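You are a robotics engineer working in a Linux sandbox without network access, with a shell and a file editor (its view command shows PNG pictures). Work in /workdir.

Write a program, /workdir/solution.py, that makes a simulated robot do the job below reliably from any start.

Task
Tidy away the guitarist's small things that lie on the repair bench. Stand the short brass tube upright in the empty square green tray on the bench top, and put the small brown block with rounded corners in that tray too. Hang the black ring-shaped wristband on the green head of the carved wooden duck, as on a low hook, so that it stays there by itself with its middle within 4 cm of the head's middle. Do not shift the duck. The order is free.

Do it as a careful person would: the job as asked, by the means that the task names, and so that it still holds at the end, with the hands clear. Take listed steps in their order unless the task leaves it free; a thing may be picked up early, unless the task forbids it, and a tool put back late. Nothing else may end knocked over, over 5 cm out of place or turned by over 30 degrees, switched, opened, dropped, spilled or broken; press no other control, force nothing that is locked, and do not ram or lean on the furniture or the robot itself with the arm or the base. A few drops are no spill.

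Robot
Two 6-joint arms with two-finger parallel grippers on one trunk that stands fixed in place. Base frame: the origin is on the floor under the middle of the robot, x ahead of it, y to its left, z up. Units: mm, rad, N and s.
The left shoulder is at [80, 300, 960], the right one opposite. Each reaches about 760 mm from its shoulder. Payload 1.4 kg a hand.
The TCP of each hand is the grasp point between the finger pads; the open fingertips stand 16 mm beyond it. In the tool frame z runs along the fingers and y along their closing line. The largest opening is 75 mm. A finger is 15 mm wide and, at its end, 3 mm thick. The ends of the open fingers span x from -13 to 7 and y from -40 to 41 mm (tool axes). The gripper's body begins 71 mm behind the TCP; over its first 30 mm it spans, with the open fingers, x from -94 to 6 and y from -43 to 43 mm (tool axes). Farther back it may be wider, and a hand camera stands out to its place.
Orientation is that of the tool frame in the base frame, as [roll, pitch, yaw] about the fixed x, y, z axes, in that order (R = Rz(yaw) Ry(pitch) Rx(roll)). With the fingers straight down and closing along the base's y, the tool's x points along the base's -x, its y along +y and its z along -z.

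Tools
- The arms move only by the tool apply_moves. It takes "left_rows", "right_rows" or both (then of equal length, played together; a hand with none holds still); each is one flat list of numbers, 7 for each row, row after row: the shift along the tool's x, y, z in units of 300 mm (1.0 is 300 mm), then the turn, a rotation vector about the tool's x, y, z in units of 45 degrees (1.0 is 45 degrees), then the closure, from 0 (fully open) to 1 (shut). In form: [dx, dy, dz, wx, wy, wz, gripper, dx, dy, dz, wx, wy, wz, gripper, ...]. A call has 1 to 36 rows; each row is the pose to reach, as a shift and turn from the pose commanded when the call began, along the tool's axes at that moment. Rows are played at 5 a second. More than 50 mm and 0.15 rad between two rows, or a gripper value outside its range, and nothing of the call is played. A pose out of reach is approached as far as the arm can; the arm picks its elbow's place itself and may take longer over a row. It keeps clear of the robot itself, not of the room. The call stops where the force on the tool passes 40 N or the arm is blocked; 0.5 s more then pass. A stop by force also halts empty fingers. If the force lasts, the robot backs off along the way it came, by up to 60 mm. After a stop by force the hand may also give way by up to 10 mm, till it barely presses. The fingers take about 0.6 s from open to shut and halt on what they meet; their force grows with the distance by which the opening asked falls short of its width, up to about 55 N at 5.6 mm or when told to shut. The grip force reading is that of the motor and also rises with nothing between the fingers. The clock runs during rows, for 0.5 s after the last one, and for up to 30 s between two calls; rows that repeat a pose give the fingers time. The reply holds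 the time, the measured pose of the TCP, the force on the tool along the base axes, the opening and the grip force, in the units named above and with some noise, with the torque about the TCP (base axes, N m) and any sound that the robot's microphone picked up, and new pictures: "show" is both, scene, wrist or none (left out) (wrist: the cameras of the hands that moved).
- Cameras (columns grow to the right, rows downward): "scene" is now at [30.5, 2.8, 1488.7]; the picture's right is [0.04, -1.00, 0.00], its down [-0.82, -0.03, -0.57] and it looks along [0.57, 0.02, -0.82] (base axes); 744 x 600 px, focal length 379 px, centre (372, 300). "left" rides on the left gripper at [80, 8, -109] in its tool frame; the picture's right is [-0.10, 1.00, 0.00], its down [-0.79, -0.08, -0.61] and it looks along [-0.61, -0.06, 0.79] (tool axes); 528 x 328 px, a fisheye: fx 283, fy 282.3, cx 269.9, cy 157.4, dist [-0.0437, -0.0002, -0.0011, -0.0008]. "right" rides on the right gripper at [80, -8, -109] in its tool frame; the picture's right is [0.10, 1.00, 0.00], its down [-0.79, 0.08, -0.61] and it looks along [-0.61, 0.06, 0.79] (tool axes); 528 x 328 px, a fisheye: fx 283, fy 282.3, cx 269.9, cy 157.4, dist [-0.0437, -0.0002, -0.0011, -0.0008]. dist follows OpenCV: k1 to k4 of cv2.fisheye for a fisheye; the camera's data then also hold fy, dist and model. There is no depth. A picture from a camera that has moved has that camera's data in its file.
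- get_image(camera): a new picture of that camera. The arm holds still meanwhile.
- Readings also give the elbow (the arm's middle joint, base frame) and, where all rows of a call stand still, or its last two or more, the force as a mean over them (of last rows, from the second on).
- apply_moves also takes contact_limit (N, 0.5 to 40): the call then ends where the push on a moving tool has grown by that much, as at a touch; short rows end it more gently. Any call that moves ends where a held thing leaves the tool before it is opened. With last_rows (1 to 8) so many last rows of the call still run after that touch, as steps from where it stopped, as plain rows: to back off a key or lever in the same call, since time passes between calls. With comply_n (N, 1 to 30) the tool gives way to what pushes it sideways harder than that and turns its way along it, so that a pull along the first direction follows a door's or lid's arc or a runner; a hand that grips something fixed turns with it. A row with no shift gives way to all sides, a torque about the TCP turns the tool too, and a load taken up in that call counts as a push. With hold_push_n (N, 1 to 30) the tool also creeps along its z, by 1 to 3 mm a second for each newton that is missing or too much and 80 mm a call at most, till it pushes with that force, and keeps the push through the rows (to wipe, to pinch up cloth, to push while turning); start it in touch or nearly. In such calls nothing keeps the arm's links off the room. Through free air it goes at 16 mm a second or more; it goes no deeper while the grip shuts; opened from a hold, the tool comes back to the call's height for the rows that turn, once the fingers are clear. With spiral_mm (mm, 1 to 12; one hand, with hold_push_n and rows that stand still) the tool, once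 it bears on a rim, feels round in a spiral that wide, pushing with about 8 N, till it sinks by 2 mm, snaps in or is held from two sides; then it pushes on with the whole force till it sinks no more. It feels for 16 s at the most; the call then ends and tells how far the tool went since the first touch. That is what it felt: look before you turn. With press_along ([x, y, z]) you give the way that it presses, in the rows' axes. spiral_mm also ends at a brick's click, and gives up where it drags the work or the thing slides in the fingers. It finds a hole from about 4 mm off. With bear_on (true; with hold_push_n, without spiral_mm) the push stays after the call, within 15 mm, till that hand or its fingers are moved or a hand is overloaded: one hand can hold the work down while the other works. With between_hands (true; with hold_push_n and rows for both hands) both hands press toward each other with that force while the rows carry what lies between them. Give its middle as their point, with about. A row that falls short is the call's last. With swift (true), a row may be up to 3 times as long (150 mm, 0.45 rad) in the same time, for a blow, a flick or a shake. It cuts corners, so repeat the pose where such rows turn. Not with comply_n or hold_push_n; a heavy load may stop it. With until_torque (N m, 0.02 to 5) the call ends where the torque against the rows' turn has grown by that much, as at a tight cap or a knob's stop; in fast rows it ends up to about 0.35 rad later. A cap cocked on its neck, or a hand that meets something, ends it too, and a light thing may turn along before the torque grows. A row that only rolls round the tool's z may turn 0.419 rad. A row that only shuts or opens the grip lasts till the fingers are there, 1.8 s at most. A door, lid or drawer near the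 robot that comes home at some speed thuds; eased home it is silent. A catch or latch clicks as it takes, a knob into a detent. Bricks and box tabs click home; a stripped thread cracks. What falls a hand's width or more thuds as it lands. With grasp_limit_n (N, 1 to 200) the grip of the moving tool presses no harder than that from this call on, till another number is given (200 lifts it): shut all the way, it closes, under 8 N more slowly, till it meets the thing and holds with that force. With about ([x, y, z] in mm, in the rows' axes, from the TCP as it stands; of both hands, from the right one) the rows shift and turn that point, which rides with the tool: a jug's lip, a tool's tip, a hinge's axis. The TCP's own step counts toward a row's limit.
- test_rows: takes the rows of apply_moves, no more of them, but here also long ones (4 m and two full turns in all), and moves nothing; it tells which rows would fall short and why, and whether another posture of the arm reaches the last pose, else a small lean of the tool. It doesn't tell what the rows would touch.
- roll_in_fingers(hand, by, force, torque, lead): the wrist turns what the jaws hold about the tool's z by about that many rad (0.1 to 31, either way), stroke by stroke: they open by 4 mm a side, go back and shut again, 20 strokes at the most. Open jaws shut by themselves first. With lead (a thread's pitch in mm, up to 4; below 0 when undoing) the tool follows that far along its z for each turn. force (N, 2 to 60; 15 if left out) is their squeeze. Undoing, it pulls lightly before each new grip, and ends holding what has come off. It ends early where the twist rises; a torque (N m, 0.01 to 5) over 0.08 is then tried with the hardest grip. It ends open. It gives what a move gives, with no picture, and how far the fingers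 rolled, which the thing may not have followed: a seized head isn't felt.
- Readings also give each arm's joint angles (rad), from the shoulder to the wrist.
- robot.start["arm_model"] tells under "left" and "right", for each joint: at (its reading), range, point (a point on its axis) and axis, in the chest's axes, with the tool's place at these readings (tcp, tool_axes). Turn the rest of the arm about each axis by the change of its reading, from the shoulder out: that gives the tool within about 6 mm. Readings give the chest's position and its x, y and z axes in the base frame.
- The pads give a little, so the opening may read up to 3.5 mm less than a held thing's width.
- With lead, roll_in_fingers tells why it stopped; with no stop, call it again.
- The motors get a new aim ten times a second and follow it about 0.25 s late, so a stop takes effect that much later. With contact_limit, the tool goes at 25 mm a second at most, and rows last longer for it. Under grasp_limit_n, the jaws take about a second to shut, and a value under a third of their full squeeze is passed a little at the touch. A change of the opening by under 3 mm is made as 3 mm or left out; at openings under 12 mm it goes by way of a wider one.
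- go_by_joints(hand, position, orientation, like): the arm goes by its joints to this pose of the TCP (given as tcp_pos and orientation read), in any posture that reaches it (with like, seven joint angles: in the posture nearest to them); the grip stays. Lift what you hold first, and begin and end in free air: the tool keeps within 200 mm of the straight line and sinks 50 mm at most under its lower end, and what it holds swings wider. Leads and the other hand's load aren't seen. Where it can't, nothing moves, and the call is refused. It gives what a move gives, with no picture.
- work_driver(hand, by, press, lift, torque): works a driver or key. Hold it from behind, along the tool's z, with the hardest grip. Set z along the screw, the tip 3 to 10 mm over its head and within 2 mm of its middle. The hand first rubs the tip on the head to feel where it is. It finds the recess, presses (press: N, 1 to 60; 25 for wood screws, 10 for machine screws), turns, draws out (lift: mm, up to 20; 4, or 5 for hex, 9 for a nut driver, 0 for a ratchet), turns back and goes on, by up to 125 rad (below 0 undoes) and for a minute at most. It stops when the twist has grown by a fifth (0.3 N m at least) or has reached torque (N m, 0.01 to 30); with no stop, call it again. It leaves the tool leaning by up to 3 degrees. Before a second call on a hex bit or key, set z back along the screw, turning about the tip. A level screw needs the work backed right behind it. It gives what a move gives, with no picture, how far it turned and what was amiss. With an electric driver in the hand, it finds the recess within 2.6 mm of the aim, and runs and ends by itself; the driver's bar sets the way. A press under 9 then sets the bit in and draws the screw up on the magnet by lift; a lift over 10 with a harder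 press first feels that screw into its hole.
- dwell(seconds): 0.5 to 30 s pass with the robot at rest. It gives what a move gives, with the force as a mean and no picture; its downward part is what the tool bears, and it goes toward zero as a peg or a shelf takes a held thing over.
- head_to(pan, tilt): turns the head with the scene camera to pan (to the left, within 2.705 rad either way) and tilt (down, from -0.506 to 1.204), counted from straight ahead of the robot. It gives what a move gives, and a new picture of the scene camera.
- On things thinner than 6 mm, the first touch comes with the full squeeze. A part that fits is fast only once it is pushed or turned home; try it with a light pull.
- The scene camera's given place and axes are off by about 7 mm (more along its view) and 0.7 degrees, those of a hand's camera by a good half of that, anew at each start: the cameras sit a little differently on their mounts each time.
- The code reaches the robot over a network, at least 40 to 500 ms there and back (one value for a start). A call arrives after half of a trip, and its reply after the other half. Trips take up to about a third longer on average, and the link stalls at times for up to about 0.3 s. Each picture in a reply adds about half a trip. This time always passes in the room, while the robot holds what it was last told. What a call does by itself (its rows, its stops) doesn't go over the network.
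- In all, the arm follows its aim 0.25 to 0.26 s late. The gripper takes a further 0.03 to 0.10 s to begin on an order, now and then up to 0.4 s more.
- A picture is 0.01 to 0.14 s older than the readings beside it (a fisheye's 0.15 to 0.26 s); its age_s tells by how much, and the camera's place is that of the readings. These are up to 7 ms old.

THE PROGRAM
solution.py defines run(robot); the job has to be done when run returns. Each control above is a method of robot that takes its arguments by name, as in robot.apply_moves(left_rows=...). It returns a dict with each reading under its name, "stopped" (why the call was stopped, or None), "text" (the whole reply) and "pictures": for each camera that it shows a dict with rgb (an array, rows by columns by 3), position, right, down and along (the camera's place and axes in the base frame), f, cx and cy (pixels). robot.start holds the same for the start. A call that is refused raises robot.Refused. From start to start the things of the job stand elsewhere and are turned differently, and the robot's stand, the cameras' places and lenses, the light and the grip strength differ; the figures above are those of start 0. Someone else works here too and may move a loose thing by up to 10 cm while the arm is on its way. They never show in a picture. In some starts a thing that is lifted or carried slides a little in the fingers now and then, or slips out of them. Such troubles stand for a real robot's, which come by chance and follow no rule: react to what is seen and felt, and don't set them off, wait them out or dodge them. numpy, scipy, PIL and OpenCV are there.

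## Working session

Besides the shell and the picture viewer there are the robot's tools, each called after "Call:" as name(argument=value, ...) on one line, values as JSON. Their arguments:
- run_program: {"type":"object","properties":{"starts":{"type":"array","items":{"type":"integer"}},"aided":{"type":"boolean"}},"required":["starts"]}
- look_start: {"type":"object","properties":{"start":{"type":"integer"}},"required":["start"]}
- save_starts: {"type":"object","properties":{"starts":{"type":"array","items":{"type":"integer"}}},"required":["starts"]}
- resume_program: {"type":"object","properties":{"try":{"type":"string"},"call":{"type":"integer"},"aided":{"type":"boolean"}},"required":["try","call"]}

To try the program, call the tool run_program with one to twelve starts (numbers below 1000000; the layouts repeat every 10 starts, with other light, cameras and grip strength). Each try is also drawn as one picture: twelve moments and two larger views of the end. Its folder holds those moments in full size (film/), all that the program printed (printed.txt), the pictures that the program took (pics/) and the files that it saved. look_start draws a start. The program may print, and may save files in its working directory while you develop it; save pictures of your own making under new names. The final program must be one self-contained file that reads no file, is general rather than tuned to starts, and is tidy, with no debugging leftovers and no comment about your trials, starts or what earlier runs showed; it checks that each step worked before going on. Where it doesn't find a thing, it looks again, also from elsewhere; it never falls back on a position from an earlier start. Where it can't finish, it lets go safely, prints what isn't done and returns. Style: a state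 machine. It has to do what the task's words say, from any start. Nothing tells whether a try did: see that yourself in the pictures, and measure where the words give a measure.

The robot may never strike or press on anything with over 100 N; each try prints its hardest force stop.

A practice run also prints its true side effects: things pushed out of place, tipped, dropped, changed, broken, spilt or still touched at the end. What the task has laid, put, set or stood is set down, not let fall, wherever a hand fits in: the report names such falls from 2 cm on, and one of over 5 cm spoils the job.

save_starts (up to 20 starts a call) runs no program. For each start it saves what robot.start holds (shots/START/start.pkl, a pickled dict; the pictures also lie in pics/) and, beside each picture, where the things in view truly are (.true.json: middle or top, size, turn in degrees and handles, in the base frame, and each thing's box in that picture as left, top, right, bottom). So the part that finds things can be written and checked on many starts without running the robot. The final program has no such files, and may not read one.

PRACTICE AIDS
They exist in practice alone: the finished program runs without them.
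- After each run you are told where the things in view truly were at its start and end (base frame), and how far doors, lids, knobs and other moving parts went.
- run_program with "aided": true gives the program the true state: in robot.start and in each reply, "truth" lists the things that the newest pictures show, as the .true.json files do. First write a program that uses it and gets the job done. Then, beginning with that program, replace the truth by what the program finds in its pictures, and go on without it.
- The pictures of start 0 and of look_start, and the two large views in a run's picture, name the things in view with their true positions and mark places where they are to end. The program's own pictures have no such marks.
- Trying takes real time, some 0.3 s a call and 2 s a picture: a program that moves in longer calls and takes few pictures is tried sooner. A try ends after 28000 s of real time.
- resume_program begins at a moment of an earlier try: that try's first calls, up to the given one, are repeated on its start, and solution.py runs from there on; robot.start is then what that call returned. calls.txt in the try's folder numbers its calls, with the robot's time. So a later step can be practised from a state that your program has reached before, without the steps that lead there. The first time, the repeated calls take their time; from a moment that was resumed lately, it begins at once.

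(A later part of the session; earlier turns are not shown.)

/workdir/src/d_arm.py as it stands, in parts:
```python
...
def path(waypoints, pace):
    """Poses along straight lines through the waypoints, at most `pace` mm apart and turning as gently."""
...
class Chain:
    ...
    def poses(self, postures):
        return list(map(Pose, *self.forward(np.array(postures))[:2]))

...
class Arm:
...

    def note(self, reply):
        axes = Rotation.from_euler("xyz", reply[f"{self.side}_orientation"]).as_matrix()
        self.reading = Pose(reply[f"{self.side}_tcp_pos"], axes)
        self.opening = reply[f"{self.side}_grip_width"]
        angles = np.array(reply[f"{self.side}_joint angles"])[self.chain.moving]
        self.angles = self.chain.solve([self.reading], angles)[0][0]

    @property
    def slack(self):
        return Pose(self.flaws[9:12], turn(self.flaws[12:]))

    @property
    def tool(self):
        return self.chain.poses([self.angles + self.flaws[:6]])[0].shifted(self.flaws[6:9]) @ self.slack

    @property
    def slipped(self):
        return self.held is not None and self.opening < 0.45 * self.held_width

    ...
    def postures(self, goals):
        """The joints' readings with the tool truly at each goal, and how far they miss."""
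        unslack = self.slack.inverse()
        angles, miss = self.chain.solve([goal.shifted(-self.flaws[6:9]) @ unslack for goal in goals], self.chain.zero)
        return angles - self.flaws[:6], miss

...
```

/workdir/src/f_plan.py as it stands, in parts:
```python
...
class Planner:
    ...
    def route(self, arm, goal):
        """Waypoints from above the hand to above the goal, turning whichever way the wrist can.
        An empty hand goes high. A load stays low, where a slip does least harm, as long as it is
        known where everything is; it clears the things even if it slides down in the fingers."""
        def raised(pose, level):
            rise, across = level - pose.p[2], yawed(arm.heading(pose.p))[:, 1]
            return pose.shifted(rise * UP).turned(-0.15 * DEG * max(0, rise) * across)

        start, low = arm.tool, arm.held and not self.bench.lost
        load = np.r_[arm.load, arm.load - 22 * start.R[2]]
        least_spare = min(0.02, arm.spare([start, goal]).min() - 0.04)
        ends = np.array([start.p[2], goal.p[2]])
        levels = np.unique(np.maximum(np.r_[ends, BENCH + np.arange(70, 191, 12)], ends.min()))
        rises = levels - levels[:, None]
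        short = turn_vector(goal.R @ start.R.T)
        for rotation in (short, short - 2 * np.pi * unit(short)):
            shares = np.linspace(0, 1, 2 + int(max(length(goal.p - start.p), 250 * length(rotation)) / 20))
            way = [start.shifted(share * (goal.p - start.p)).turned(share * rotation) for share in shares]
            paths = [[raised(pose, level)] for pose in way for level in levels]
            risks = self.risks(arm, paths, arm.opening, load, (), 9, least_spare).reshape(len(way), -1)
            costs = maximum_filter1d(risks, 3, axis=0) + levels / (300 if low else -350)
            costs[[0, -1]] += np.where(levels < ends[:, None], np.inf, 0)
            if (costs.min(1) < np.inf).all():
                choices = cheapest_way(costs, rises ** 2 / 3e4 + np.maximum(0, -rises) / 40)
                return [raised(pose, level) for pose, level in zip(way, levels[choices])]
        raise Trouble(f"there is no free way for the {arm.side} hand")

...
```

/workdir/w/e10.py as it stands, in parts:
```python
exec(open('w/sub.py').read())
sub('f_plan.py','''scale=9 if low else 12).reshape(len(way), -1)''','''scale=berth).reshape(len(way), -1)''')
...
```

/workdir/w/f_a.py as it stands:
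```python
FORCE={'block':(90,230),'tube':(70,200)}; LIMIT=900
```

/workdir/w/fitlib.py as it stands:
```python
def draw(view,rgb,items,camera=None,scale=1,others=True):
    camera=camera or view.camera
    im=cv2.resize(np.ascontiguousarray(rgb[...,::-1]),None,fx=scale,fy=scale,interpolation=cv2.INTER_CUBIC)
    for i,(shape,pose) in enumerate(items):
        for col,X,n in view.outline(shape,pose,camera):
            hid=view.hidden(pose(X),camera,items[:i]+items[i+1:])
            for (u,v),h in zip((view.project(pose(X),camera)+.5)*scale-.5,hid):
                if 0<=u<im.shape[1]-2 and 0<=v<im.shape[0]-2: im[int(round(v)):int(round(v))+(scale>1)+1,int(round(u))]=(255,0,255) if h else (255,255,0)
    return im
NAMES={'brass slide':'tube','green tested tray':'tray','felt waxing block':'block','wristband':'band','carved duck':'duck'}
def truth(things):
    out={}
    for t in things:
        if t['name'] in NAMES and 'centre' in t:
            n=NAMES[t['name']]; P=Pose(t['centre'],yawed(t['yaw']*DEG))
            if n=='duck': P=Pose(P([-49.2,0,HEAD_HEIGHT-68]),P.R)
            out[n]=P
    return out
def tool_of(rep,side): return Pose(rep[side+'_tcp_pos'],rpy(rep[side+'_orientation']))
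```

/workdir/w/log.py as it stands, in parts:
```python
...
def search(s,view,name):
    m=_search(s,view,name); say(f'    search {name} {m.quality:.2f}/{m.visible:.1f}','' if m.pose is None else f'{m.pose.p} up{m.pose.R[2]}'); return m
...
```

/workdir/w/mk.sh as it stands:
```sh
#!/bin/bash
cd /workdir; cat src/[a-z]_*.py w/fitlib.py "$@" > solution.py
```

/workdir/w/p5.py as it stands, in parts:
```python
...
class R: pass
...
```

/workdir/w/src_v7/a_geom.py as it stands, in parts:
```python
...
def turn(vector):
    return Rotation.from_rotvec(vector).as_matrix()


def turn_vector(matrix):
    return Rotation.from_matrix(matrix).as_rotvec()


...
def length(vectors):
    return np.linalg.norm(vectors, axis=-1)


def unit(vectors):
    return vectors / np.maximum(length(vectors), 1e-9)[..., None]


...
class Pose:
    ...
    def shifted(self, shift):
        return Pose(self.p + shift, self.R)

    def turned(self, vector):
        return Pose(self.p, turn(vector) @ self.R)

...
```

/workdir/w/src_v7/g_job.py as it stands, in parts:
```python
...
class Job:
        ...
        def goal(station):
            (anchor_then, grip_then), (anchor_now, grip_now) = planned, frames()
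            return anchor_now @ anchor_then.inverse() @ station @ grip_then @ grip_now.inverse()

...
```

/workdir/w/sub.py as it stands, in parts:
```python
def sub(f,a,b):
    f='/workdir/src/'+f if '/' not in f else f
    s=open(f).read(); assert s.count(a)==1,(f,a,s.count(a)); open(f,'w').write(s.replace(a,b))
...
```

```bash
cd /workdir && cut -c1-170 runs/032_start42/log.txt | grep -v "watch#" | awk '$1>=250 && $1<=312' | cut -c1-160; awk '$2>=262 && $2<=274' runs/032_start42/moves.txt | cut -c1-130; echo; cut -c1-170 runs/032_start47/log.txt | grep -v "watch#" | awk '$1>=302 && $1<=360' | grep -E "look|search|gone" | cut -c1-160
```

```text
  250   look#64 c122 d[-0.1 -0.   0.6] 0.2 tray:0.88/0.8 duck:0.79/0.4 block:0.83/0.5 tube:0.61/1.0 band:0.59/0.5  band@[529.7 200.5 954.5] e[16.7  0.5  1.5] 0.
  250 CHOOSE c122
  250   plan tube right tube risk 0.52 open 55 at [681.4 -55.1 868.3] lean 52 head 32 0.7s  
  250 APPROACH c122
  265   look#66 c127 d[0. 0. 0.] 0.0   tube@[674.3 -59.5 862.5] e[7.3 0.5 0.5] 0.1s
  265     search tube 0.00/0.0 
  268   look#68 c129 d[ 0.  -0.9  1.7] 0.7 tray:0.76/0.2 duck:0.39/0.2 tube:0.36/0.7 band:0.62/0.2  tube@[678.7 -64.  862.5] e[11.7 -4.   0.5] 0.1s
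  268     search tube 0.35/0.7 [678.2 -64.5 862.5] up[-1.  0.  0.]
  273   TROUBLE Trouble('the right hand does not get to its place')
  273 RECOVER c132
  277 SURVEY c134
  285     search tube 0.50/1.0 [677.8 -64.1 862.5] up[-1.  0.  0.]
  285   scene#70 c137  tray:0.91/1.0 duck:0.67/0.8 block:0.76/1.0 tube:0.42/1.0 band:0.71/0.7  0.8s
  285 CHOOSE c137
  285   plan tube right tube risk 0.80 open 55 at [687.3 -58.5 868.3] lean 52 head 31 0.6s  
  285 APPROACH c137
  295   look#71 c140 d[0. 0. 0.] 0.0   tube@[680.2 -62.7 862.5] e[13.2 -2.7  0.5] 0.1s
  295     search tube 0.00/0.0 
  298   look#73 c142 d[-0.9 -0.8  0.3] 0.2 tray:0.80/0.2 block:0.68/0.2 tube:0.44/0.9  tube@[679.1 -63.7 862.5] e[12.1 -3.7  0.5] 0.1s
  298     search tube 0.46/0.9 [679.4 -63.6 862.5] up[-1.  0.  0.]
  304   look#75 c145 d[ 0.5 -0.4 -0.2] 0.1 tray:0.17/0.3 tube:0.62/1.0  tube@[678.  -65.6 862.5] e[11.  -5.6  0.5] 0.1s
  306   look#77 c147 d[-0.3  0.4 -0.5] 0.2 tube:0.89/1.0  tube@[678.3 -66.2 862.5] e[11.3 -6.2  0.5] 0.1s
  306 GRASP c147
  309 LIFT c148
  312     grip [ 8.1  0.  -2.6] SAME q0.84/1.0 w22.8 at [676.6 -65.5 888. ] tilt89 ([665.0, -59.0, 887.0], 91)
  312   look#79 c150 d[-0.9 -0.2  0.9] 0.0   0.1s
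  312 CARRY c150
126 264 r 26 cmd [-109.4  448.5  117.1] at [643.2, -74.1, 1041.3] F [-6.3, -2.0, -1.8] w 55.4
127 265 r 1 cmd [0. 0. 0.] at [643.2, -74.0, 1041.4] F [-6.1, -2.0, -1.7] w 55.4
128 267 r 6 cmd [ -25.3   -8.3 -100.8] at [646.8, -68.2, 943.1] F [-1.6, -0.4, 0.1] w 55.4
129 268 r 1 cmd [0. 0. 0.] at [646.7, -68.2, 943.0] F [-1.8, -1.6, -0.1] w 55.4
130 271 r 8 cmd [ 32.3  13.4 -50.3] at [678.7, -55.0, 902.6] F [-3.4, -1.8, 2.5] w 55.4
131 272 r 3 cmd [ -0.7   0.4 -10.7] at [677.8, -55.1, 887.2] F [-1.6, -0.3, 2.1] w 55.4
132 273 r 2 cmd [ 1.2  1.2 24.6] at [674.4, -55.0, 882.5] F [7.1, 3.1, -0.4] w 55.4

  314   look#80 c150 d[ 2.8 -3.1  2.6] 0.4 tray:0.89/0.7 block:0.79/0.3 tube:0.52/0.9  tube@[ 420.3 -164.7  862.5] e[3.3 0.3 0.5] 0.1s
  317   look#82 c152 d[-0.  -0.5 -1.3] 0.3 tray:0.83/0.6 block:0.88/1.0 tube:0.40/1.0  tube@[ 421.1 -165.4  862.5] e[ 4.1 -0.4  0.5] 0.1s
  317     search tube 0.80/1.0 [ 424.6 -164.6  862.5] up[-1.  0.  0.]
  346   look#85 c160 d[ 0.5 -0.7  0.6] 0.1 tray:0.89/0.7 block:0.72/0.3 tube:0.53/0.9  tube@[ 421.  -164.9  862.5] e[4.  0.1 0.5] 0.1s
  349   look#87 c162 d[ 0.2 -0.4 -0.5] 0.4 tray:0.82/0.6 block:0.86/1.0 tube:0.40/1.0  tube@[ 421.8 -165.   862.5] e[ 4.8 -0.   0.5] 0.1s
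  349     search tube 0.80/1.0 [ 425.2 -164.5  862.5] up[-1.  0.  0.]
  353   look#89 c164 d[ 0.2  0.2 -1.1] 0.3 tray:0.81/0.4 block:0.84/0.4 tube:0.85/1.0  tube@[ 425.  -164.6  862.5] e[8.  0.4 0.5] 0.1s
  355   look#91 c166 d[-0.5  0.2  0.2] 0.1 tray:0.77/0.3 block:0.84/0.5 tube:0.83/1.0  tube@[ 425.1 -164.9  862.5] e[8.1 0.1 0.5] 0.1s
```

```bash
cd /workdir && python3 - <<'E'
exec(open('w/sub.py').read())
sub('src/d_arm.py','''    @property
    def tool(self):
        return self.chain.poses([self.angles + self.flaws[:6]])[0].shifted(self.flaws[6:9]) @ self.slack
''','''    def tools(self, postures):
        return [pose.shifted(self.flaws[6:9]) @ self.slack for pose in self.chain.poses(postures + self.flaws[:6])]

    @property
    def tool(self):
        return self.tools(self.angles[None])[0]
''')
sub('src/f_plan.py','''        short = turn_vector(goal.R @ start.R.T)
        for rotation in (short, short - 2 * np.pi * unit(short)):
            shares = np.linspace(0, 1, 2 + int(max(length(goal.p - start.p), 250 * length(rotation)) / 20))
            way = [start.shifted(share * (goal.p - start.p)).turned(share * rotation) for share in shares]
''','''        by_joints = arm.tools(np.linspace(arm.angles, arm.postures([goal])[0][0], 20))
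        for way in path([start, goal], 20), path(by_joints, 20):
''')
sub('src/f_plan.py','''"""Waypoints from above the hand to above the goal, turning whichever way the wrist can.
''','''"""Waypoints from above the hand to above the goal, straight or else as the joints turn.
''')
E
sed -i 's/n\[1+(tag==.back.)\]+=1; tag==.back. and print/n[1+(tag=="back")]+=1; print/' w/p5.py; time python3 w/p5.py 60 0 | tail -20
```

```text
JUMP across 0.31 -0.555 0.0
[877, 0, 0, 1]
real	0m40.014s
user	0m54.583s
sys	0m0.112s
```

```bash
cd /workdir && rm -rf w/src_v7 && cp -r src w/src_v7 && echo "LIMIT=1500" > w/f_a.py && w/mk.sh w/f_a.py w/log.py
cat > w/sum.py <<'E'
import sys,glob,re
for d in sorted(glob.glob(f'/workdir/runs/{sys.argv[1]}_*'),key=lambda d:int(d.split('start')[1])):
    L=open(d+'/log.txt').read().split('\n'); print('==',d.split('/')[-1],[l for l in L if ' END ' in l][0][:90].strip())
    for l in L:
        if re.search('TROUBLE|STOP|SOUND|PUT_BACK|ABANDON|CUT| None risk',l): print('   ',l[:130])
E
```

```text
(no output)
```

Call:
run_program(starts=[54,55,56,57,58,59,60,61,62,63])

```text
start 54: the program crashed; ended at 196 s after 73 calls; force stops 0; side effects: slide tipped; slide was dropped, not set down; picture: runs/033_start54/film.png
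truly, at the start (base frame, mm): brass slide middle [572.0, -66.0, 880.0], turned -59.0 degrees; green tested tray top [620.0, -220.0, 853.0], turned 0.0 degrees; felt waxing block middle [454.0, -107.0, 865.0], turned -77.0 degrees; wristband middle [580.0, 10.0, 857.0], turned 0.0 degrees; carved duck middle [563.0, 200.0, 918.0], turned 0.0 degrees; green tested tray middle [620.0, -220.0, 875.0], turned 0.0 degrees; red instrument lead plug middle [710.0, 348.0, 857.0], turned 0.0 degrees; fuzz pedal foot button middle [748.0, -300.0, 897.0], slid to -0.0 (shut 0.0, open 3.0); rechargeable battery middle [734.0, -186.0, 859.0], turned 99.0 degrees; red instrument lead far plug middle [750.0, 338.0, 857.0], turned 0.0 degrees; red instrument lead middle [730.0, 174.0, 854.0]; guitar lead far plug middle [555.0, 628.0, 857.0], turned -1.0 degrees; rechargeable battery middle [734.0, -138.0, 859.0], turned 94.0 degrees; blue instrument lead plug middle [785.0, 348.0, 857.0], turned 0.0 degrees; fuzz pedal middle [790.0, -300.0, 870.0], turned -90.0 degrees; nine volt battery middle [734.0, -90.0, 859.0], turned 89.0 degrees
truly, at the end (base frame, mm): brass slide middle [687.0, -89.0, 862.0], turned -39.0 degrees; green tested tray top [620.0, -220.0, 853.0], turned 0.0 degrees; felt waxing block middle [545.0, -130.0, 867.0], turned -108.0 degrees; wristband middle [582.0, 13.0, 857.0], turned 5.0 degrees; carved duck middle [563.0, 200.0, 918.0], turned 0.0 degrees; green tested tray middle [620.0, -220.0, 875.0], turned 0.0 degrees; rechargeable battery middle [734.0, -138.0, 859.0], turned 94.0 degrees; nine volt battery middle [736.0, -92.0, 859.0], turned 89.0 degrees; rechargeable battery middle [734.0, -186.0, 859.0], turned 99.0 degrees; nine volt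 battery middle [734.0, -43.0, 859.0], turned 84.0 degrees; fuzz pedal foot button middle [748.0, -300.0, 897.0], slid to -0.0 (shut 0.0, open 3.0); fuzz pedal fuzz knob middle [802.0, -274.0, 899.0], turned to 135.0 degrees (shut 0.0, open 270.0); fuzz pedal middle [790.0, -300.0, 870.0], turned -90.0 degrees; battery tester test button middle [850.0, -105.0, 889.0], slid to -0.0 (shut 0.0, open 3.0); fuzz pedal level knob middle [802.0, -326.0, 899.0], turned to 135.0 degrees (shut 0.0, open 270.0); battery tester middle [890.0, -80.0, 867.0], turned -90.0 degrees
truly, parts that move: fuzz pedal foot button slides from 0 (shut) to 3 (open) mm: -0 at the start, -0 to -0 on the way, -0 at the end; fuzz pedal fuzz knob turns from 0 (shut) to 270 (open) degrees: 135 at the start, 135 to 135 on the way, 135 at the end; battery tester test button slides from 0 (shut) to 3 (open) mm: -0 at the start, -0 to -0 on the way, -0 at the end; fuzz pedal level knob turns from 0 (shut) to 270 (open) degrees: 135 at the start, 135 to 135 on the way, 135 at the end
carry: the right hand was stopped: stopped in row 7 (right hand): the held thing left the tool; the commanded pose is now the measured one
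approach: the block is not where it was
carry: the tube slipped out of the fingers
Traceback (most recent call last):
  File "solution.py", line 1444, in run
    try: job.run()
         ~~~~~~~^^
  File "solution.py", line 1065, in run
    state = state()
  File "solution.py", line 1434, in g
    try: r=f(s)
           ~^^^
  File "solution.py", line 1117, in approach
    return self.grasp if self.follow(self.plan) else self.choose
                         ~~~~~~~~~~~^^^^^^^^^^^
  File "solution.py", line 1317, in follow
    self.look(plan.anchor, 2)
    ~~~~~~~~~^^^^^^^^^^^^^^^^
  File "solution.py", line 1244, in look
    shown = self.bench.track(view, arm.doubt(), {wanted: distance})
  File "solution.py", line 1409, in g
    try: r=f(s,view,spread,wanted)
           ~^^^^^^^^^^^^^^^^^^^^^^
  File "solution.py", line 806, in track
    view.camera, matches = self.check(view, camera_spread, distances)
                           ~~~~~~~~~~^^^^^^^^^^^^^^^^^^^^^^^^^^^^^^^^
  File "solution.py", line 1404, in g
    if DEPTH[0]: return f(s,view,spread,wanted)
                        ~^^^^^^^^^^^^^^^^^^^^^^
  File "solution.py", line 799, in check
    camera, matches = self.match(view, camera_spread, distances)
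                      ~~~~~~~~~~^^^^^^^^^^^^^^^^^^^^^^^^^^^^^^^^
  File "solution.py", line 1395, in match
    r=_match(s,*a); LAST['m']=r[1]; LAST['cam']=r[0]
  File "solution.py", line 794, in match
    camera, matches = view.fit(view.camera, list(items.values()), camera_spread)
                      ~~~~~~~~^^^^^^^^^^^^^^^^^^^^^^^^^^^^^^^^^^^^^^^^^^^^^^^^^^
  File "solution.py", line 473, in fit
    tables = [rows for rows, _ in traces(reaches)]
                                  ~~~~~~^^^^^^^^^
  File "solution.py", line 463, in traces
    return [self.trace(*each, camera, placed[:i] + placed[i + 1:] + list(others), reaches[i])
            ~~~~~~~~~~^^^^^^^^^^^^^^^^^^^^^^^^^^^^^^^^^^^^^^^^^^^^^^^^^^^^^^^^^^^^^^^^^^^^^^^
  File "solution.py", line 440, in trace
    rows = np.concatenate(rows)
ValueError: need at least one array to concatenate

start 55: the program ran to its end; ended at 248 s after 124 calls; force stops 0; side effects: none; picture: runs/033_start55/film.png
truly, at the start (base frame, mm): brass slide middle [459.0, -4.0, 880.0], turned 153.0 degrees; green tested tray top [570.0, -220.0, 853.0], turned 0.0 degrees; felt waxing block middle [426.0, -170.0, 865.0], turned -98.0 degrees; wristband middle [530.0, 10.0, 857.0], turned 0.0 degrees; carved duck middle [513.0, 200.0, 918.0], turned 0.0 degrees; green tested tray middle [570.0, -220.0, 875.0], turned 0.0 degrees; red instrument lead plug middle [660.0, 348.0, 857.0], turned 0.0 degrees; fuzz pedal foot button middle [698.0, -300.0, 897.0], slid to -0.0 (shut 0.0, open 3.0); red instrument lead far plug middle [700.0, 338.0, 857.0], turned 0.0 degrees; rechargeable battery middle [684.0, -186.0, 859.0], turned 99.0 degrees; red instrument lead middle [680.0, 174.0, 854.0]; rechargeable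 battery middle [684.0, -138.0, 859.0], turned 94.0 degrees; blue instrument lead plug middle [735.0, 348.0, 857.0], turned 0.0 degrees; fuzz pedal middle [740.0, -300.0, 870.0], turned -90.0 degrees; guitar lead far plug middle [505.0, 628.0, 857.0], turned -1.0 degrees; nine volt battery middle [684.0, -90.0, 859.0], turned 89.0 degrees
truly, at the end (base frame, mm): brass slide middle [536.0, -221.0, 884.0], turned 107.0 degrees; green tested tray top [570.0, -220.0, 853.0], turned 0.0 degrees; felt waxing block middle [589.0, -220.0, 869.0], turned 174.0 degrees; wristband middle [462.0, 199.0, 954.0], turned 16.0 degrees; carved duck middle [513.0, 200.0, 918.0], turned 0.0 degrees; guitar lead far plug middle [505.0, 628.0, 857.0], turned -1.0 degrees; green tested tray middle [570.0, -220.0, 875.0], turned 0.0 degrees; red instrument lead plug middle [660.0, 348.0, 857.0], turned 0.0 degrees; fuzz pedal foot button middle [698.0, -300.0, 897.0], slid to -0.0 (shut 0.0, open 3.0); red instrument lead far plug middle [700.0, 338.0, 857.0], turned 0.0 degrees
truly, parts that move: fuzz pedal foot button slides from 0 (shut) to 3 (open) mm: -0 at the start, -0 to -0 on the way, -0 at the end; fuzz pedal fuzz knob turns from 0 (shut) to 270 (open) degrees: 135 at the start, 135 to 135 on the way, 135 at the end; fuzz pedal level knob turns from 0 (shut) to 270 (open) degrees: 135 at the start, 135 to 135 on the way, 135 at the end; battery tester test button slides from 0 (shut) to 3 (open) mm: -0 at the start, -0 to -0 on the way, -0 at the end
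Done.

start 56: the program ran to its end; ended at 205 s after 100 calls; force stops 0; side effects: none; picture: runs/033_start56/film.png
truly, at the start (base frame, mm): brass slide middle [547.0, -71.0, 880.0], turned -101.0 degrees; green tested tray top [620.0, -220.0, 853.0], turned 0.0 degrees; felt waxing block middle [476.0, -33.0, 865.0], turned -37.0 degrees; wristband middle [580.0, 10.0, 857.0], turned 0.0 degrees; carved duck middle [563.0, 200.0, 918.0], turned 0.0 degrees; green tested tray middle [620.0, -220.0, 875.0], turned 0.0 degrees; red instrument lead plug middle [710.0, 348.0, 857.0], turned 0.0 degrees; fuzz pedal foot button middle [748.0, -300.0, 897.0], slid to -0.0 (shut 0.0, open 3.0); red instrument lead far plug middle [750.0, 338.0, 857.0], turned 0.0 degrees; red instrument lead middle [730.0, 174.0, 854.0]; rechargeable battery middle [734.0, -186.0, 859.0], turned 99.0 degrees; guitar lead far plug middle [555.0, 628.0, 857.0], turned -1.0 degrees; rechargeable battery middle [734.0, -138.0, 859.0], turned 94.0 degrees; blue instrument lead plug middle [785.0, 348.0, 857.0], turned 0.0 degrees; fuzz pedal middle [790.0, -300.0, 870.0], turned -90.0 degrees; nine volt battery middle [734.0, -90.0, 859.0], turned 89.0 degrees
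truly, at the end (base frame, mm): brass slide middle [599.0, -243.0, 884.0], turned -120.0 degrees; green tested tray top [620.0, -220.0, 853.0], turned 0.0 degrees; felt waxing block middle [633.0, -205.0, 869.0], turned -51.0 degrees; wristband middle [513.0, 204.0, 953.0], turned 19.0 degrees; carved duck middle [563.0, 200.0, 918.0], turned 0.0 degrees; guitar lead far plug middle [555.0, 628.0, 857.0], turned -1.0 degrees; green tested tray middle [620.0, -220.0, 875.0], turned 0.0 degrees
truly, parts that move: fuzz pedal foot button slides from 0 (shut) to 3 (open) mm: -0 at the start, -0 to -0 on the way, -0 at the end; battery tester test button slides from 0 (shut) to 3 (open) mm: -0 at the start, -0 to -0 on the way, -0 at the end; fuzz pedal fuzz knob turns from 0 (shut) to 270 (open) degrees: 135 at the start, 135 to 135 on the way, 135 at the end; fuzz pedal level knob turns from 0 (shut) to 270 (open) degrees: 135 at the start, 135 to 135 on the way, 135 at the end
Done.

start 57: the program ran to its end; ended at 239 s after 120 calls; force stops 0; side effects: none; picture: runs/033_start57/film.png
truly, at the start (base frame, mm): brass slide middle [453.0, -25.0, 880.0], turned 147.0 degrees; green tested tray top [570.0, -220.0, 853.0], turned 0.0 degrees; felt waxing block middle [419.0, -160.0, 865.0], turned -20.0 degrees; wristband middle [530.0, 10.0, 857.0], turned 0.0 degrees; carved duck middle [513.0, 200.0, 918.0], turned 0.0 degrees; green tested tray middle [570.0, -220.0, 875.0], turned 0.0 degrees; red instrument lead plug middle [660.0, 348.0, 857.0], turned 0.0 degrees; fuzz pedal foot button middle [698.0, -300.0, 897.0], slid to -0.0 (shut 0.0, open 3.0); red instrument lead far plug middle [700.0, 338.0, 857.0], turned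 0.0 degrees; red instrument lead middle [680.0, 174.0, 854.0]; rechargeable battery middle [684.0, -186.0, 859.0], turned 99.0 degrees; rechargeable battery middle [684.0, -138.0, 859.0], turned 94.0 degrees; blue instrument lead plug middle [735.0, 348.0, 857.0], turned 0.0 degrees; fuzz pedal middle [740.0, -300.0, 870.0], turned -90.0 degrees; guitar lead far plug middle [505.0, 628.0, 857.0], turned -1.0 degrees; fuzz pedal level knob middle [752.0, -326.0, 899.0], turned to 135.0 degrees (shut 0.0, open 270.0)
truly, at the end (base frame, mm): brass slide middle [538.0, -221.0, 884.0], turned 108.0 degrees; green tested tray top [570.0, -220.0, 853.0], turned 0.0 degrees; felt waxing block middle [586.0, -219.0, 869.0], turned -4.0 degrees; wristband middle [462.0, 201.0, 953.0], turned 18.0 degrees; carved duck middle [513.0, 200.0, 918.0], turned -1.0 degrees; guitar lead far plug middle [505.0, 628.0, 857.0], turned -1.0 degrees; green tested tray middle [570.0, -220.0, 875.0], turned 0.0 degrees; red instrument lead plug middle [660.0, 348.0, 857.0], turned 0.0 degrees; fuzz pedal foot button middle [698.0, -300.0, 897.0], slid to -0.0 (shut 0.0, open 3.0); red instrument lead far plug middle [700.0, 338.0, 857.0], turned 0.0 degrees
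truly, parts that move: fuzz pedal foot button slides from 0 (shut) to 3 (open) mm: -0 at the start, -0 to -0 on the way, -0 at the end; fuzz pedal level knob turns from 0 (shut) to 270 (open) degrees: 135 at the start, 135 to 135 on the way, 135 at the end; fuzz pedal fuzz knob turns from 0 (shut) to 270 (open) degrees: 135 at the start, 135 to 135 on the way, 135 at the end; battery tester test button slides from 0 (shut) to 3 (open) mm: -0 at the start, -0 to -0 on the way, -0 at the end
Done.

start 58: the program ran to its end; ended at 226 s after 118 calls; force stops 0; side effects: none; picture: runs/033_start58/film.png
truly, at the start (base frame, mm): brass slide middle [514.0, 6.0, 880.0], turned 28.0 degrees; green tested tray top [620.0, -170.0, 853.0], turned 0.0 degrees; felt waxing block middle [483.0, 84.0, 865.0], turned 7.0 degrees; wristband middle [580.0, 60.0, 857.0], turned 0.0 degrees; carved duck middle [563.0, 250.0, 918.0], turned 0.0 degrees; green tested tray middle [620.0, -170.0, 875.0], turned 0.0 degrees; fuzz pedal foot button middle [748.0, -250.0, 897.0], slid to -0.0 (shut 0.0, open 3.0); rechargeable battery middle [734.0, -136.0, 859.0], turned 99.0 degrees; fuzz pedal middle [790.0, -250.0, 870.0], turned -90.0 degrees; rechargeable battery middle [734.0, -88.0, 859.0], turned 94.0 degrees; fuzz pedal level knob middle [802.0, -276.0, 899.0], turned to 135.0 degrees (shut 0.0, open 270.0); fuzz pedal fuzz knob middle [802.0, -224.0, 899.0], turned to 135.0 degrees (shut 0.0, open 270.0); red instrument lead plug middle [710.0, 398.0, 857.0], turned 0.0 degrees; nine volt battery middle [734.0, -40.0, 859.0], turned 89.0 degrees; red instrument lead middle [730.0, 224.0, 854.0]; label roll middle [760.0, -540.0, 868.0], turned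 0.0 degrees
truly, at the end (base frame, mm): brass slide middle [598.0, -168.0, 884.0], turned -9.0 degrees; green tested tray top [620.0, -169.0, 853.0], turned 0.0 degrees; felt waxing block middle [642.0, -150.0, 869.0], turned 41.0 degrees; wristband middle [511.0, 247.0, 954.0], turned 13.0 degrees; carved duck middle [563.0, 250.0, 918.0], turned 0.0 degrees; green tested tray middle [620.0, -169.0, 875.0], turned 0.0 degrees
truly, parts that move: fuzz pedal foot button slides from 0 (shut) to 3 (open) mm: -0 at the start, -0 to -0 on the way, -0 at the end; fuzz pedal level knob turns from 0 (shut) to 270 (open) degrees: 135 at the start, 135 to 135 on the way, 135 at the end; fuzz pedal fuzz knob turns from 0 (shut) to 270 (open) degrees: 135 at the start, 135 to 135 on the way, 135 at the end; battery tester test button slides from 0 (shut) to 3 (open) mm: -0 at the start, -0 to -0 on the way, -0 at the end
carry: the right hand does not get to its place
Done.

start 59: the program ran to its end; ended at 184 s after 99 calls; force stops 0; side effects: none; picture: runs/033_start59/film.png
truly, at the start (base frame, mm): brass slide middle [516.0, -40.0, 880.0], turned 178.0 degrees; green tested tray top [620.0, -220.0, 853.0], turned 0.0 degrees; felt waxing block middle [458.0, -152.0, 865.0], turned 175.0 degrees; wristband middle [580.0, 10.0, 857.0], turned 0.0 degrees; carved duck middle [563.0, 200.0, 918.0], turned 0.0 degrees; green tested tray middle [620.0, -220.0, 875.0], turned 0.0 degrees; red instrument lead plug middle [710.0, 348.0, 857.0], turned 0.0 degrees; fuzz pedal foot button middle [748.0, -300.0, 897.0], slid to -0.0 (shut 0.0, open 3.0); rechargeable battery middle [734.0, -186.0, 859.0], turned 99.0 degrees; red instrument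 lead far plug middle [750.0, 338.0, 857.0], turned 0.0 degrees; red instrument lead middle [730.0, 174.0, 854.0]; guitar lead far plug middle [555.0, 628.0, 857.0], turned -1.0 degrees; rechargeable battery middle [734.0, -138.0, 859.0], turned 94.0 degrees; blue instrument lead plug middle [785.0, 348.0, 857.0], turned 0.0 degrees; fuzz pedal middle [790.0, -300.0, 870.0], turned -90.0 degrees; nine volt battery middle [734.0, -90.0, 859.0], turned 89.0 degrees
truly, at the end (base frame, mm): brass slide middle [598.0, -243.0, 884.0], turned 128.0 degrees; green tested tray top [620.0, -220.0, 853.0], turned 0.0 degrees; felt waxing block middle [637.0, -202.0, 869.0], turned -141.0 degrees; wristband middle [512.0, 203.0, 953.0], turned 6.0 degrees; carved duck middle [563.0, 200.0, 918.0], turned 0.0 degrees; guitar lead far plug middle [555.0, 628.0, 857.0], turned -1.0 degrees; green tested tray middle [620.0, -220.0, 875.0], turned 0.0 degrees
truly, parts that move: fuzz pedal foot button slides from 0 (shut) to 3 (open) mm: -0 at the start, -0 to -0 on the way, -0 at the end; fuzz pedal fuzz knob turns from 0 (shut) to 270 (open) degrees: 135 at the start, 135 to 135 on the way, 135 at the end; fuzz pedal level knob turns from 0 (shut) to 270 (open) degrees: 135 at the start, 135 to 135 on the way, 135 at the end; battery tester test button slides from 0 (shut) to 3 (open) mm: -0 at the start, -0 to -0 on the way, -0 at the end
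Done.

start 60: the program ran to its end; ended at 191 s after 106 calls; force stops 0; side effects: none; picture: runs/033_start60/film.png
truly, at the start (base frame, mm): brass slide middle [654.0, -57.0, 880.0], turned -162.0 degrees; green tested tray top [620.0, -270.0, 853.0], turned 0.0 degrees; felt waxing block middle [452.0, -204.0, 865.0], turned 136.0 degrees; wristband middle [580.0, -40.0, 857.0], turned 0.0 degrees; carved duck middle [563.0, 150.0, 918.0], turned 0.0 degrees; green tested tray middle [620.0, -270.0, 875.0], turned 0.0 degrees; red instrument lead plug middle [710.0, 298.0, 857.0], turned 0.0 degrees; guitar lead far plug middle [555.0, 578.0, 857.0], turned -1.0 degrees; rechargeable battery middle [734.0, -236.0, 859.0], turned 99.0 degrees; fuzz pedal foot button middle [748.0, -350.0, 897.0], slid to -0.0 (shut 0.0, open 3.0); red instrument lead far plug middle [750.0, 288.0, 857.0], turned 0.0 degrees; rechargeable battery middle [734.0, -188.0, 859.0], turned 94.0 degrees; nine volt battery middle [734.0, -140.0, 859.0], turned 89.0 degrees; red instrument lead middle [730.0, 124.0, 854.0]; blue instrument lead plug middle [785.0, 298.0, 857.0], turned 0.0 degrees; fuzz pedal middle [790.0, -350.0, 870.0], turned -90.0 degrees
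truly, at the end (base frame, mm): brass slide middle [597.0, -270.0, 884.0], turned 164.0 degrees; green tested tray top [620.0, -270.0, 853.0], turned 0.0 degrees; felt waxing block middle [642.0, -269.0, 869.0], turned -179.0 degrees; wristband middle [512.0, 155.0, 954.0], turned 21.0 degrees; carved duck middle [563.0, 150.0, 918.0], turned 0.0 degrees; guitar lead far plug middle [555.0, 578.0, 857.0], turned -1.0 degrees; green tested tray middle [620.0, -270.0, 875.0], turned 0.0 degrees
truly, parts that move: fuzz pedal foot button slides from 0 (shut) to 3 (open) mm: -0 at the start, -0 to -0 on the way, -0 at the end; fuzz pedal fuzz knob turns from 0 (shut) to 270 (open) degrees: 135 at the start, 135 to 135 on the way, 135 at the end; fuzz pedal level knob turns from 0 (shut) to 270 (open) degrees: 135 at the start, 135 to 135 on the way, 135 at the end; battery tester test button slides from 0 (shut) to 3 (open) mm: -0 at the start, -0 to -0 on the way, -0 at the end
Done.

start 61: the program ran to its end; ended at 188 s after 108 calls; force stops 0; side effects: none; picture: runs/033_start61/film.png
truly, at the start (base frame, mm): brass slide middle [516.0, -38.0, 880.0], turned -106.0 degrees; green tested tray top [620.0, -220.0, 853.0], turned 0.0 degrees; felt waxing block middle [625.0, -93.0, 865.0], turned -22.0 degrees; wristband middle [580.0, 10.0, 857.0], turned 0.0 degrees; carved duck middle [563.0, 200.0, 918.0], turned 0.0 degrees; green tested tray middle [620.0, -220.0, 875.0], turned 0.0 degrees; red instrument lead plug middle [710.0, 348.0, 857.0], turned 0.0 degrees; fuzz pedal foot button middle [748.0, -300.0, 897.0], slid to -0.0 (shut 0.0, open 3.0); rechargeable battery middle [734.0, -186.0, 859.0], turned 99.0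 degrees; red instrument lead far plug middle [750.0, 338.0, 857.0], turned 0.0 degrees; red instrument lead middle [730.0, 174.0, 854.0]; guitar lead far plug middle [555.0, 628.0, 857.0], turned -1.0 degrees; rechargeable battery middle [734.0, -138.0, 859.0], turned 94.0 degrees; blue instrument lead plug middle [785.0, 348.0, 857.0], turned 0.0 degrees; fuzz pedal middle [790.0, -300.0, 870.0], turned -90.0 degrees; nine volt battery middle [734.0, -90.0, 859.0], turned 89.0 degrees
truly, at the end (base frame, mm): brass slide middle [654.0, -196.0, 884.0], turned -147.0 degrees; green tested tray top [620.0, -220.0, 853.0], turned 0.0 degrees; felt waxing block middle [619.0, -239.0, 869.0], turned -10.0 degrees; wristband middle [513.0, 198.0, 954.0], turned 17.0 degrees; carved duck middle [563.0, 200.0, 918.0], turned 0.0 degrees; guitar lead far plug middle [555.0, 628.0, 857.0], turned -1.0 degrees; green tested tray middle [620.0, -220.0, 875.0], turned 0.0 degrees; red instrument lead plug middle [710.0, 348.0, 857.0], turned 0.0 degrees
truly, parts that move: fuzz pedal foot button slides from 0 (shut) to 3 (open) mm: -0 at the start, -0 to -0 on the way, -0 at the end; battery tester test button slides from 0 (shut) to 3 (open) mm: -0 at the start, -0 to -0 on the way, -0 at the end; fuzz pedal fuzz knob turns from 0 (shut) to 270 (open) degrees: 135 at the start, 135 to 135 on the way, 135 at the end; fuzz pedal level knob turns from 0 (shut) to 270 (open) degrees: 135 at the start, 135 to 135 on the way, 135 at the end
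Done.

start 62: the program ran to its end; ended at 210 s after 97 calls; force stops 0; side effects: none; picture: runs/033_start62/film.png
truly, at the start (base frame, mm): brass slide middle [654.0, -26.0, 880.0], turned -165.0 degrees; green tested tray top [620.0, -220.0, 853.0], turned 0.0 degrees; felt waxing block middle [444.0, -71.0, 865.0], turned 57.0 degrees; wristband middle [580.0, 10.0, 857.0], turned 0.0 degrees; carved duck middle [563.0, 200.0, 918.0], turned 0.0 degrees; green tested tray middle [620.0, -220.0, 875.0], turned 0.0 degrees; red instrument lead plug middle [710.0, 348.0, 857.0], turned 0.0 degrees; fuzz pedal foot button middle [748.0, -300.0, 897.0], slid to -0.0 (shut 0.0, open 3.0); red instrument lead far plug middle [750.0, 338.0, 857.0], turned 0.0 degrees; rechargeable battery middle [734.0, -186.0, 859.0], turned 99.0 degrees; red instrument lead middle [730.0, 174.0, 854.0]; guitar lead far plug middle [555.0, 628.0, 857.0], turned -1.0 degrees; rechargeable battery middle [734.0, -138.0, 859.0], turned 94.0 degrees; blue instrument lead plug middle [785.0, 348.0, 857.0], turned 0.0 degrees; fuzz pedal middle [790.0, -300.0, 870.0], turned -90.0 degrees; nine volt battery middle [734.0, -90.0, 859.0], turned 89.0 degrees
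truly, at the end (base frame, mm): brass slide middle [597.0, -243.0, 884.0], turned 176.0 degrees; green tested tray top [620.0, -220.0, 853.0], turned 0.0 degrees; felt waxing block middle [637.0, -219.0, 869.0], turned 8.0 degrees; wristband middle [513.0, 202.0, 953.0], turned 16.0 degrees; carved duck middle [563.0, 200.0, 918.0], turned 0.0 degrees; guitar lead far plug middle [555.0, 628.0, 857.0], turned -1.0 degrees; green tested tray middle [620.0, -220.0, 875.0], turned 0.0 degrees; red instrument lead plug middle [710.0, 348.0, 857.0], turned 0.0 degrees
truly, parts that move: fuzz pedal foot button slides from 0 (shut) to 3 (open) mm: -0 at the start, -0 to -0 on the way, -0 at the end; fuzz pedal fuzz knob turns from 0 (shut) to 270 (open) degrees: 135 at the start, 135 to 135 on the way, 135 at the end; battery tester test button slides from 0 (shut) to 3 (open) mm: -0 at the start, -0 to -0 on the way, -0 at the end; fuzz pedal level knob turns from 0 (shut) to 270 (open) degrees: 135 at the start, 135 to 135 on the way, 135 at the end
Done.

start 63: the program ran to its end; ended at 239 s after 117 calls; force stops 0; side effects: none; picture: runs/033_start63/film.png
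truly, at the start (base frame, mm): brass slide middle [645.0, -65.0, 880.0], turned -163.0 degrees; green tested tray top [620.0, -170.0, 853.0], turned 0.0 degrees; felt waxing block middle [447.0, -112.0, 865.0], turned -3.0 degrees; wristband middle [580.0, 60.0, 857.0], turned 0.0 degrees; carved duck middle [563.0, 250.0, 918.0], turned 0.0 degrees; green tested tray middle [620.0, -170.0, 875.0], turned 0.0 degrees; fuzz pedal foot button middle [748.0, -250.0, 897.0], slid to -0.0 (shut 0.0, open 3.0); rechargeable battery middle [734.0, -136.0, 859.0], turned 99.0 degrees; fuzz pedal middle [790.0, -250.0, 870.0], turned -90.0 degrees; rechargeable battery middle [734.0, -88.0, 859.0], turned 94.0 degrees; fuzz pedal level knob middle [802.0, -276.0, 899.0], turned to 135.0 degrees (shut 0.0, open 270.0); fuzz pedal fuzz knob middle [802.0, -224.0, 899.0], turned to 135.0 degrees (shut 0.0, open 270.0); red instrument lead plug middle [710.0, 398.0, 857.0], turned 0.0 degrees; nine volt battery middle [734.0, -40.0, 859.0], turned 89.0 degrees; red instrument lead middle [730.0, 224.0, 854.0]; label roll middle [760.0, -540.0, 868.0], turned 0.0 degrees
truly, at the end (base frame, mm): brass slide middle [590.0, -203.0, 884.0], turned -162.0 degrees; green tested tray top [620.0, -170.0, 853.0], turned 0.0 degrees; felt waxing block middle [638.0, -150.0, 869.0], turned -45.0 degrees; wristband middle [512.0, 248.0, 953.0], turned 7.0 degrees; carved duck middle [563.0, 250.0, 918.0], turned -1.0 degrees; green tested tray middle [620.0, -170.0, 875.0], turned 0.0 degrees
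truly, parts that move: fuzz pedal foot button slides from 0 (shut) to 3 (open) mm: -0 at the start, -0 to -0 on the way, -0 at the end; fuzz pedal level knob turns from 0 (shut) to 270 (open) degrees: 135 at the start, 135 to 135 on the way, 135 at the end; fuzz pedal fuzz knob turns from 0 (shut) to 270 (open) degrees: 135 at the start, 135 to 135 on the way, 135 at the end; battery tester test button slides from 0 (shut) to 3 (open) mm: -0 at the start, -0 to -0 on the way, -0 at the end
lift: the block is not where it was
approach: the block is not where it was
Done.
```

```bash
cd /workdir; python3 w/sum.py 033; cut -c1-175 runs/033_start54/log.txt | grep -v "watch#" | sed -n '/LIFT/,/Traceback/p' | head -70
```

```text
== 033_start54 196 END effort 38 {'block': False, 'tube': False, 'band': False} []
       65 STOP c25 stopped in row 7 (right hand): the held thing left the tool; the commanded pose is now the measured one
       65   TROUBLE Trouble('the right hand was stopped: stopped in row 7 (right hand): the held thing left the tool; the commanded po
      105   TROUBLE Trouble('the block is not where it was')
      158 STOP c59 stopped in row 4 (right hand): the held thing left the tool; the commanded pose is now the measured one
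      158   TROUBLE Trouble('the tube slipped out of the fingers')
      196   TROUBLE ValueError('need at least one array to concatenate')
== 033_start55 248 END effort 32 {'block': True, 'tube': True, 'band': True} []
      117 PUT_BACK c55
== 033_start56 205 END effort 26 {'block': True, 'tube': True, 'band': True} []
== 033_start57 239 END effort 32 {'block': True, 'tube': True, 'band': True} []
      117 PUT_BACK c56
== 033_start58 226 END effort 34 {'block': True, 'tube': True, 'band': True} []
      132   TROUBLE Trouble('the right hand does not get to its place')
== 033_start59 184 END effort 26 {'block': True, 'tube': True, 'band': True} []
== 033_start60 191 END effort 26 {'block': True, 'tube': True, 'band': True} []
== 033_start61 188 END effort 26 {'block': True, 'tube': True, 'band': True} []
== 033_start62 210 END effort 26 {'block': True, 'tube': True, 'band': True} []
== 033_start63 239 END effort 44 {'block': True, 'tube': True, 'band': True} []
       63   TROUBLE Trouble('the block is not where it was')
      106   TROUBLE Trouble('the block is not where it was')
   59 LIFT c22
   62     grip [4.3 0.  7.8] SAME q0.47/0.9 w49.3 at [ 455.1 -120.2  895.8] tilt0 
   62   look#10 c24 d[-0.3 -0.   0.1] 0.2 tray:0.80/0.9 duck:0.56/1.0 band:0.83/0.5 tube:0.62/0.3  0.1s
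   62 CARRY c24
   65 STOP c25 stopped in row 7 (right hand): the held thing left the tool; the commanded pose is now the measured one
   65   TROUBLE Trouble('the right hand was stopped: stopped in row 7 (right hand): the held thing left the tool; the commanded pose is now the measured one')
   65 RECOVER c25
   69 SURVEY c27
   77     search band 0.45/1.0 [580.    0.1 857. ] up[0. 0. 1.]
   77     search block 0.70/1.0 [ 548.  -140.8  867.5] up[0. 1. 0.]
   77   scene#12 c30  tray:0.92/1.0 duck:0.71/1.0 band:0.45/1.0 tube:0.77/1.0 block:0.70/1.0  3.6s
   77 CHOOSE c30
   77   plan block right block risk 0.30 open 75 at [ 545.5 -139.8  870.9] lean 44 head -17 1.2s  
   77 APPROACH c30
   90   look#13 c33 d[-1.8 -0.9  1.7] 0.6 tray:0.88/0.5  block@[ 547.4 -140.4  867.5] 0.1s
   90     search block 0.47/0.5 [662.1  15.4 875. ] up[-1.  0.  0.]
   96   look#15 c35 d[ 0.5  3.3 -2.6] 0.6 tray:0.83/0.8 band:0.89/1.0 tube:0.86/1.0 block:0.78/1.0  block@[ 546.1 -141.6  867.5] 0.1s
  101   look#17 c38 d[ 0.3 -1.1 -0.1] 0.4 tray:0.80/0.7 band:0.86/0.9 tube:0.90/0.8 block:0.63/1.0  block@[ 545.4 -141.7  867.5] 0.1s
  105     gone block 0.13/1.0
  105   look#19 c40 d[ 0.9 -0.3  0.5] 0.1 tray:0.48/0.8 band:0.71/0.7 tube:0.83/0.5 LOST block block@[ 545.4 -141.7  867.5] 0.2s
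  105   TROUBLE Trouble('the block is not where it was')
  105 RECOVER c40
  111 SURVEY c43
  119     search band 0.45/1.0 [578.3   0.4 857. ] up[0. 0. 1.]
  119     search block 0.72/1.0 [ 546.5 -140.8  867.5] up[0. 1. 0.]
  119   scene#21 c46  tray:0.92/1.0 duck:0.70/1.0 band:0.45/1.0 tube:0.77/1.0 block:0.71/1.0  4.6s
  119 CHOOSE c46
  119   plan tube right tube risk 0.12 open 55 at [572.  -76.2 892. ] lean 32 head 39 3.5s  
  119 APPROACH c46
  137   look#22 c49 d[ 0.4 -2.2  1.8] 0.6 duck:0.68/1.0 band:0.86/0.4  tube@[572.  -76.2 880. ] 0.1s
  137     search tube 0.36/1.0 [738.7 -55.  862.5] up[-1.  0.  0.]
  141   look#24 c51 d[ 1.1  0.8 -1. ] 0.4 tray:0.87/0.3 duck:0.58/1.0 band:0.88/1.0 tube:0.87/1.0 block:0.68/0.2  tube@[571.8 -75.4 880. ] 0.1s
  145   look#26 c53 d[-0.8  0.1 -1.2] 0.2 tray:0.83/0.3 duck:0.63/0.8 band:0.86/0.9 tube:0.91/1.0 block:0.83/0.4  tube@[571.6 -76.2 880. ] 0.1s
  148   look#28 c55 d[-1.4  0.5  0.4] 0.2 tray:0.51/0.3 duck:0.53/0.7 band:0.80/0.8 tube:0.61/0.9 block:0.83/0.6  tube@[571.4 -76.8 880. ] 0.1s
  148 GRASP c55
  152 LIFT c56
  155     grip [ 8.   0.  10.1] SAME q0.55/0.7 w24.2 at [569.7 -76.9 904.6] tilt0 
  155   look#30 c58 d[0.2 0.3 1.6] 0.2 tray:0.85/0.3 duck:0.61/0.8 band:0.85/0.9 block:0.86/0.3  0.1s
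  155 CARRY c58
  158 STOP c59 stopped in row 4 (right hand): the held thing left the tool; the commanded pose is now the measured one
  158   TROUBLE Trouble('the tube slipped out of the fingers')
  158 RECOVER c59
  162 SURVEY c61
  171     search band 0.47/1.0 [579.5   3.2 857. ] up[0. 0. 1.]
  171     search tube 0.70/1.0 [684.6 -99.1 862.5] up[-1.  0.  0.]
  171   scene#32 c64  tray:0.92/1.0 duck:0.70/1.0 band:0.47/1.0 block:0.71/1.0 tube:0.70/1.0  1.2s
  171 CHOOSE c64
  171   plan block right block risk 0.53 open 75 at [ 543.2 -140.3  870.4] lean 48 head -18 3.1s  
  171 APPROACH c64
  183   look#33 c67 d[-3.4 -1.7 -1.2] 1.0 tray:0.83/0.4  block@[ 544.9 -140.8  867.5] 0.1s
  183     search block 0.00/0.0 
  188   look#35 c69 d[-0.2  2.3 -2. ] 0.8 tray:0.85/0.8 band:0.89/1.0 block:0.75/1.0 tube:0.53/1.0  block@[ 543.7 -141.8  867.5] 0.1s
  192   look#37 c71 d[ 0.3 -0.4  0.2] 0.2 tray:0.83/0.7 band:0.83/0.8 block:0.49/1.0 tube:0.50/0.6  block@[ 543.3 -141.4  867.5] 0.1s
  196   TROUBLE ValueError('need at least one array to concatenate')
  196 Traceback (most recent call last):
```

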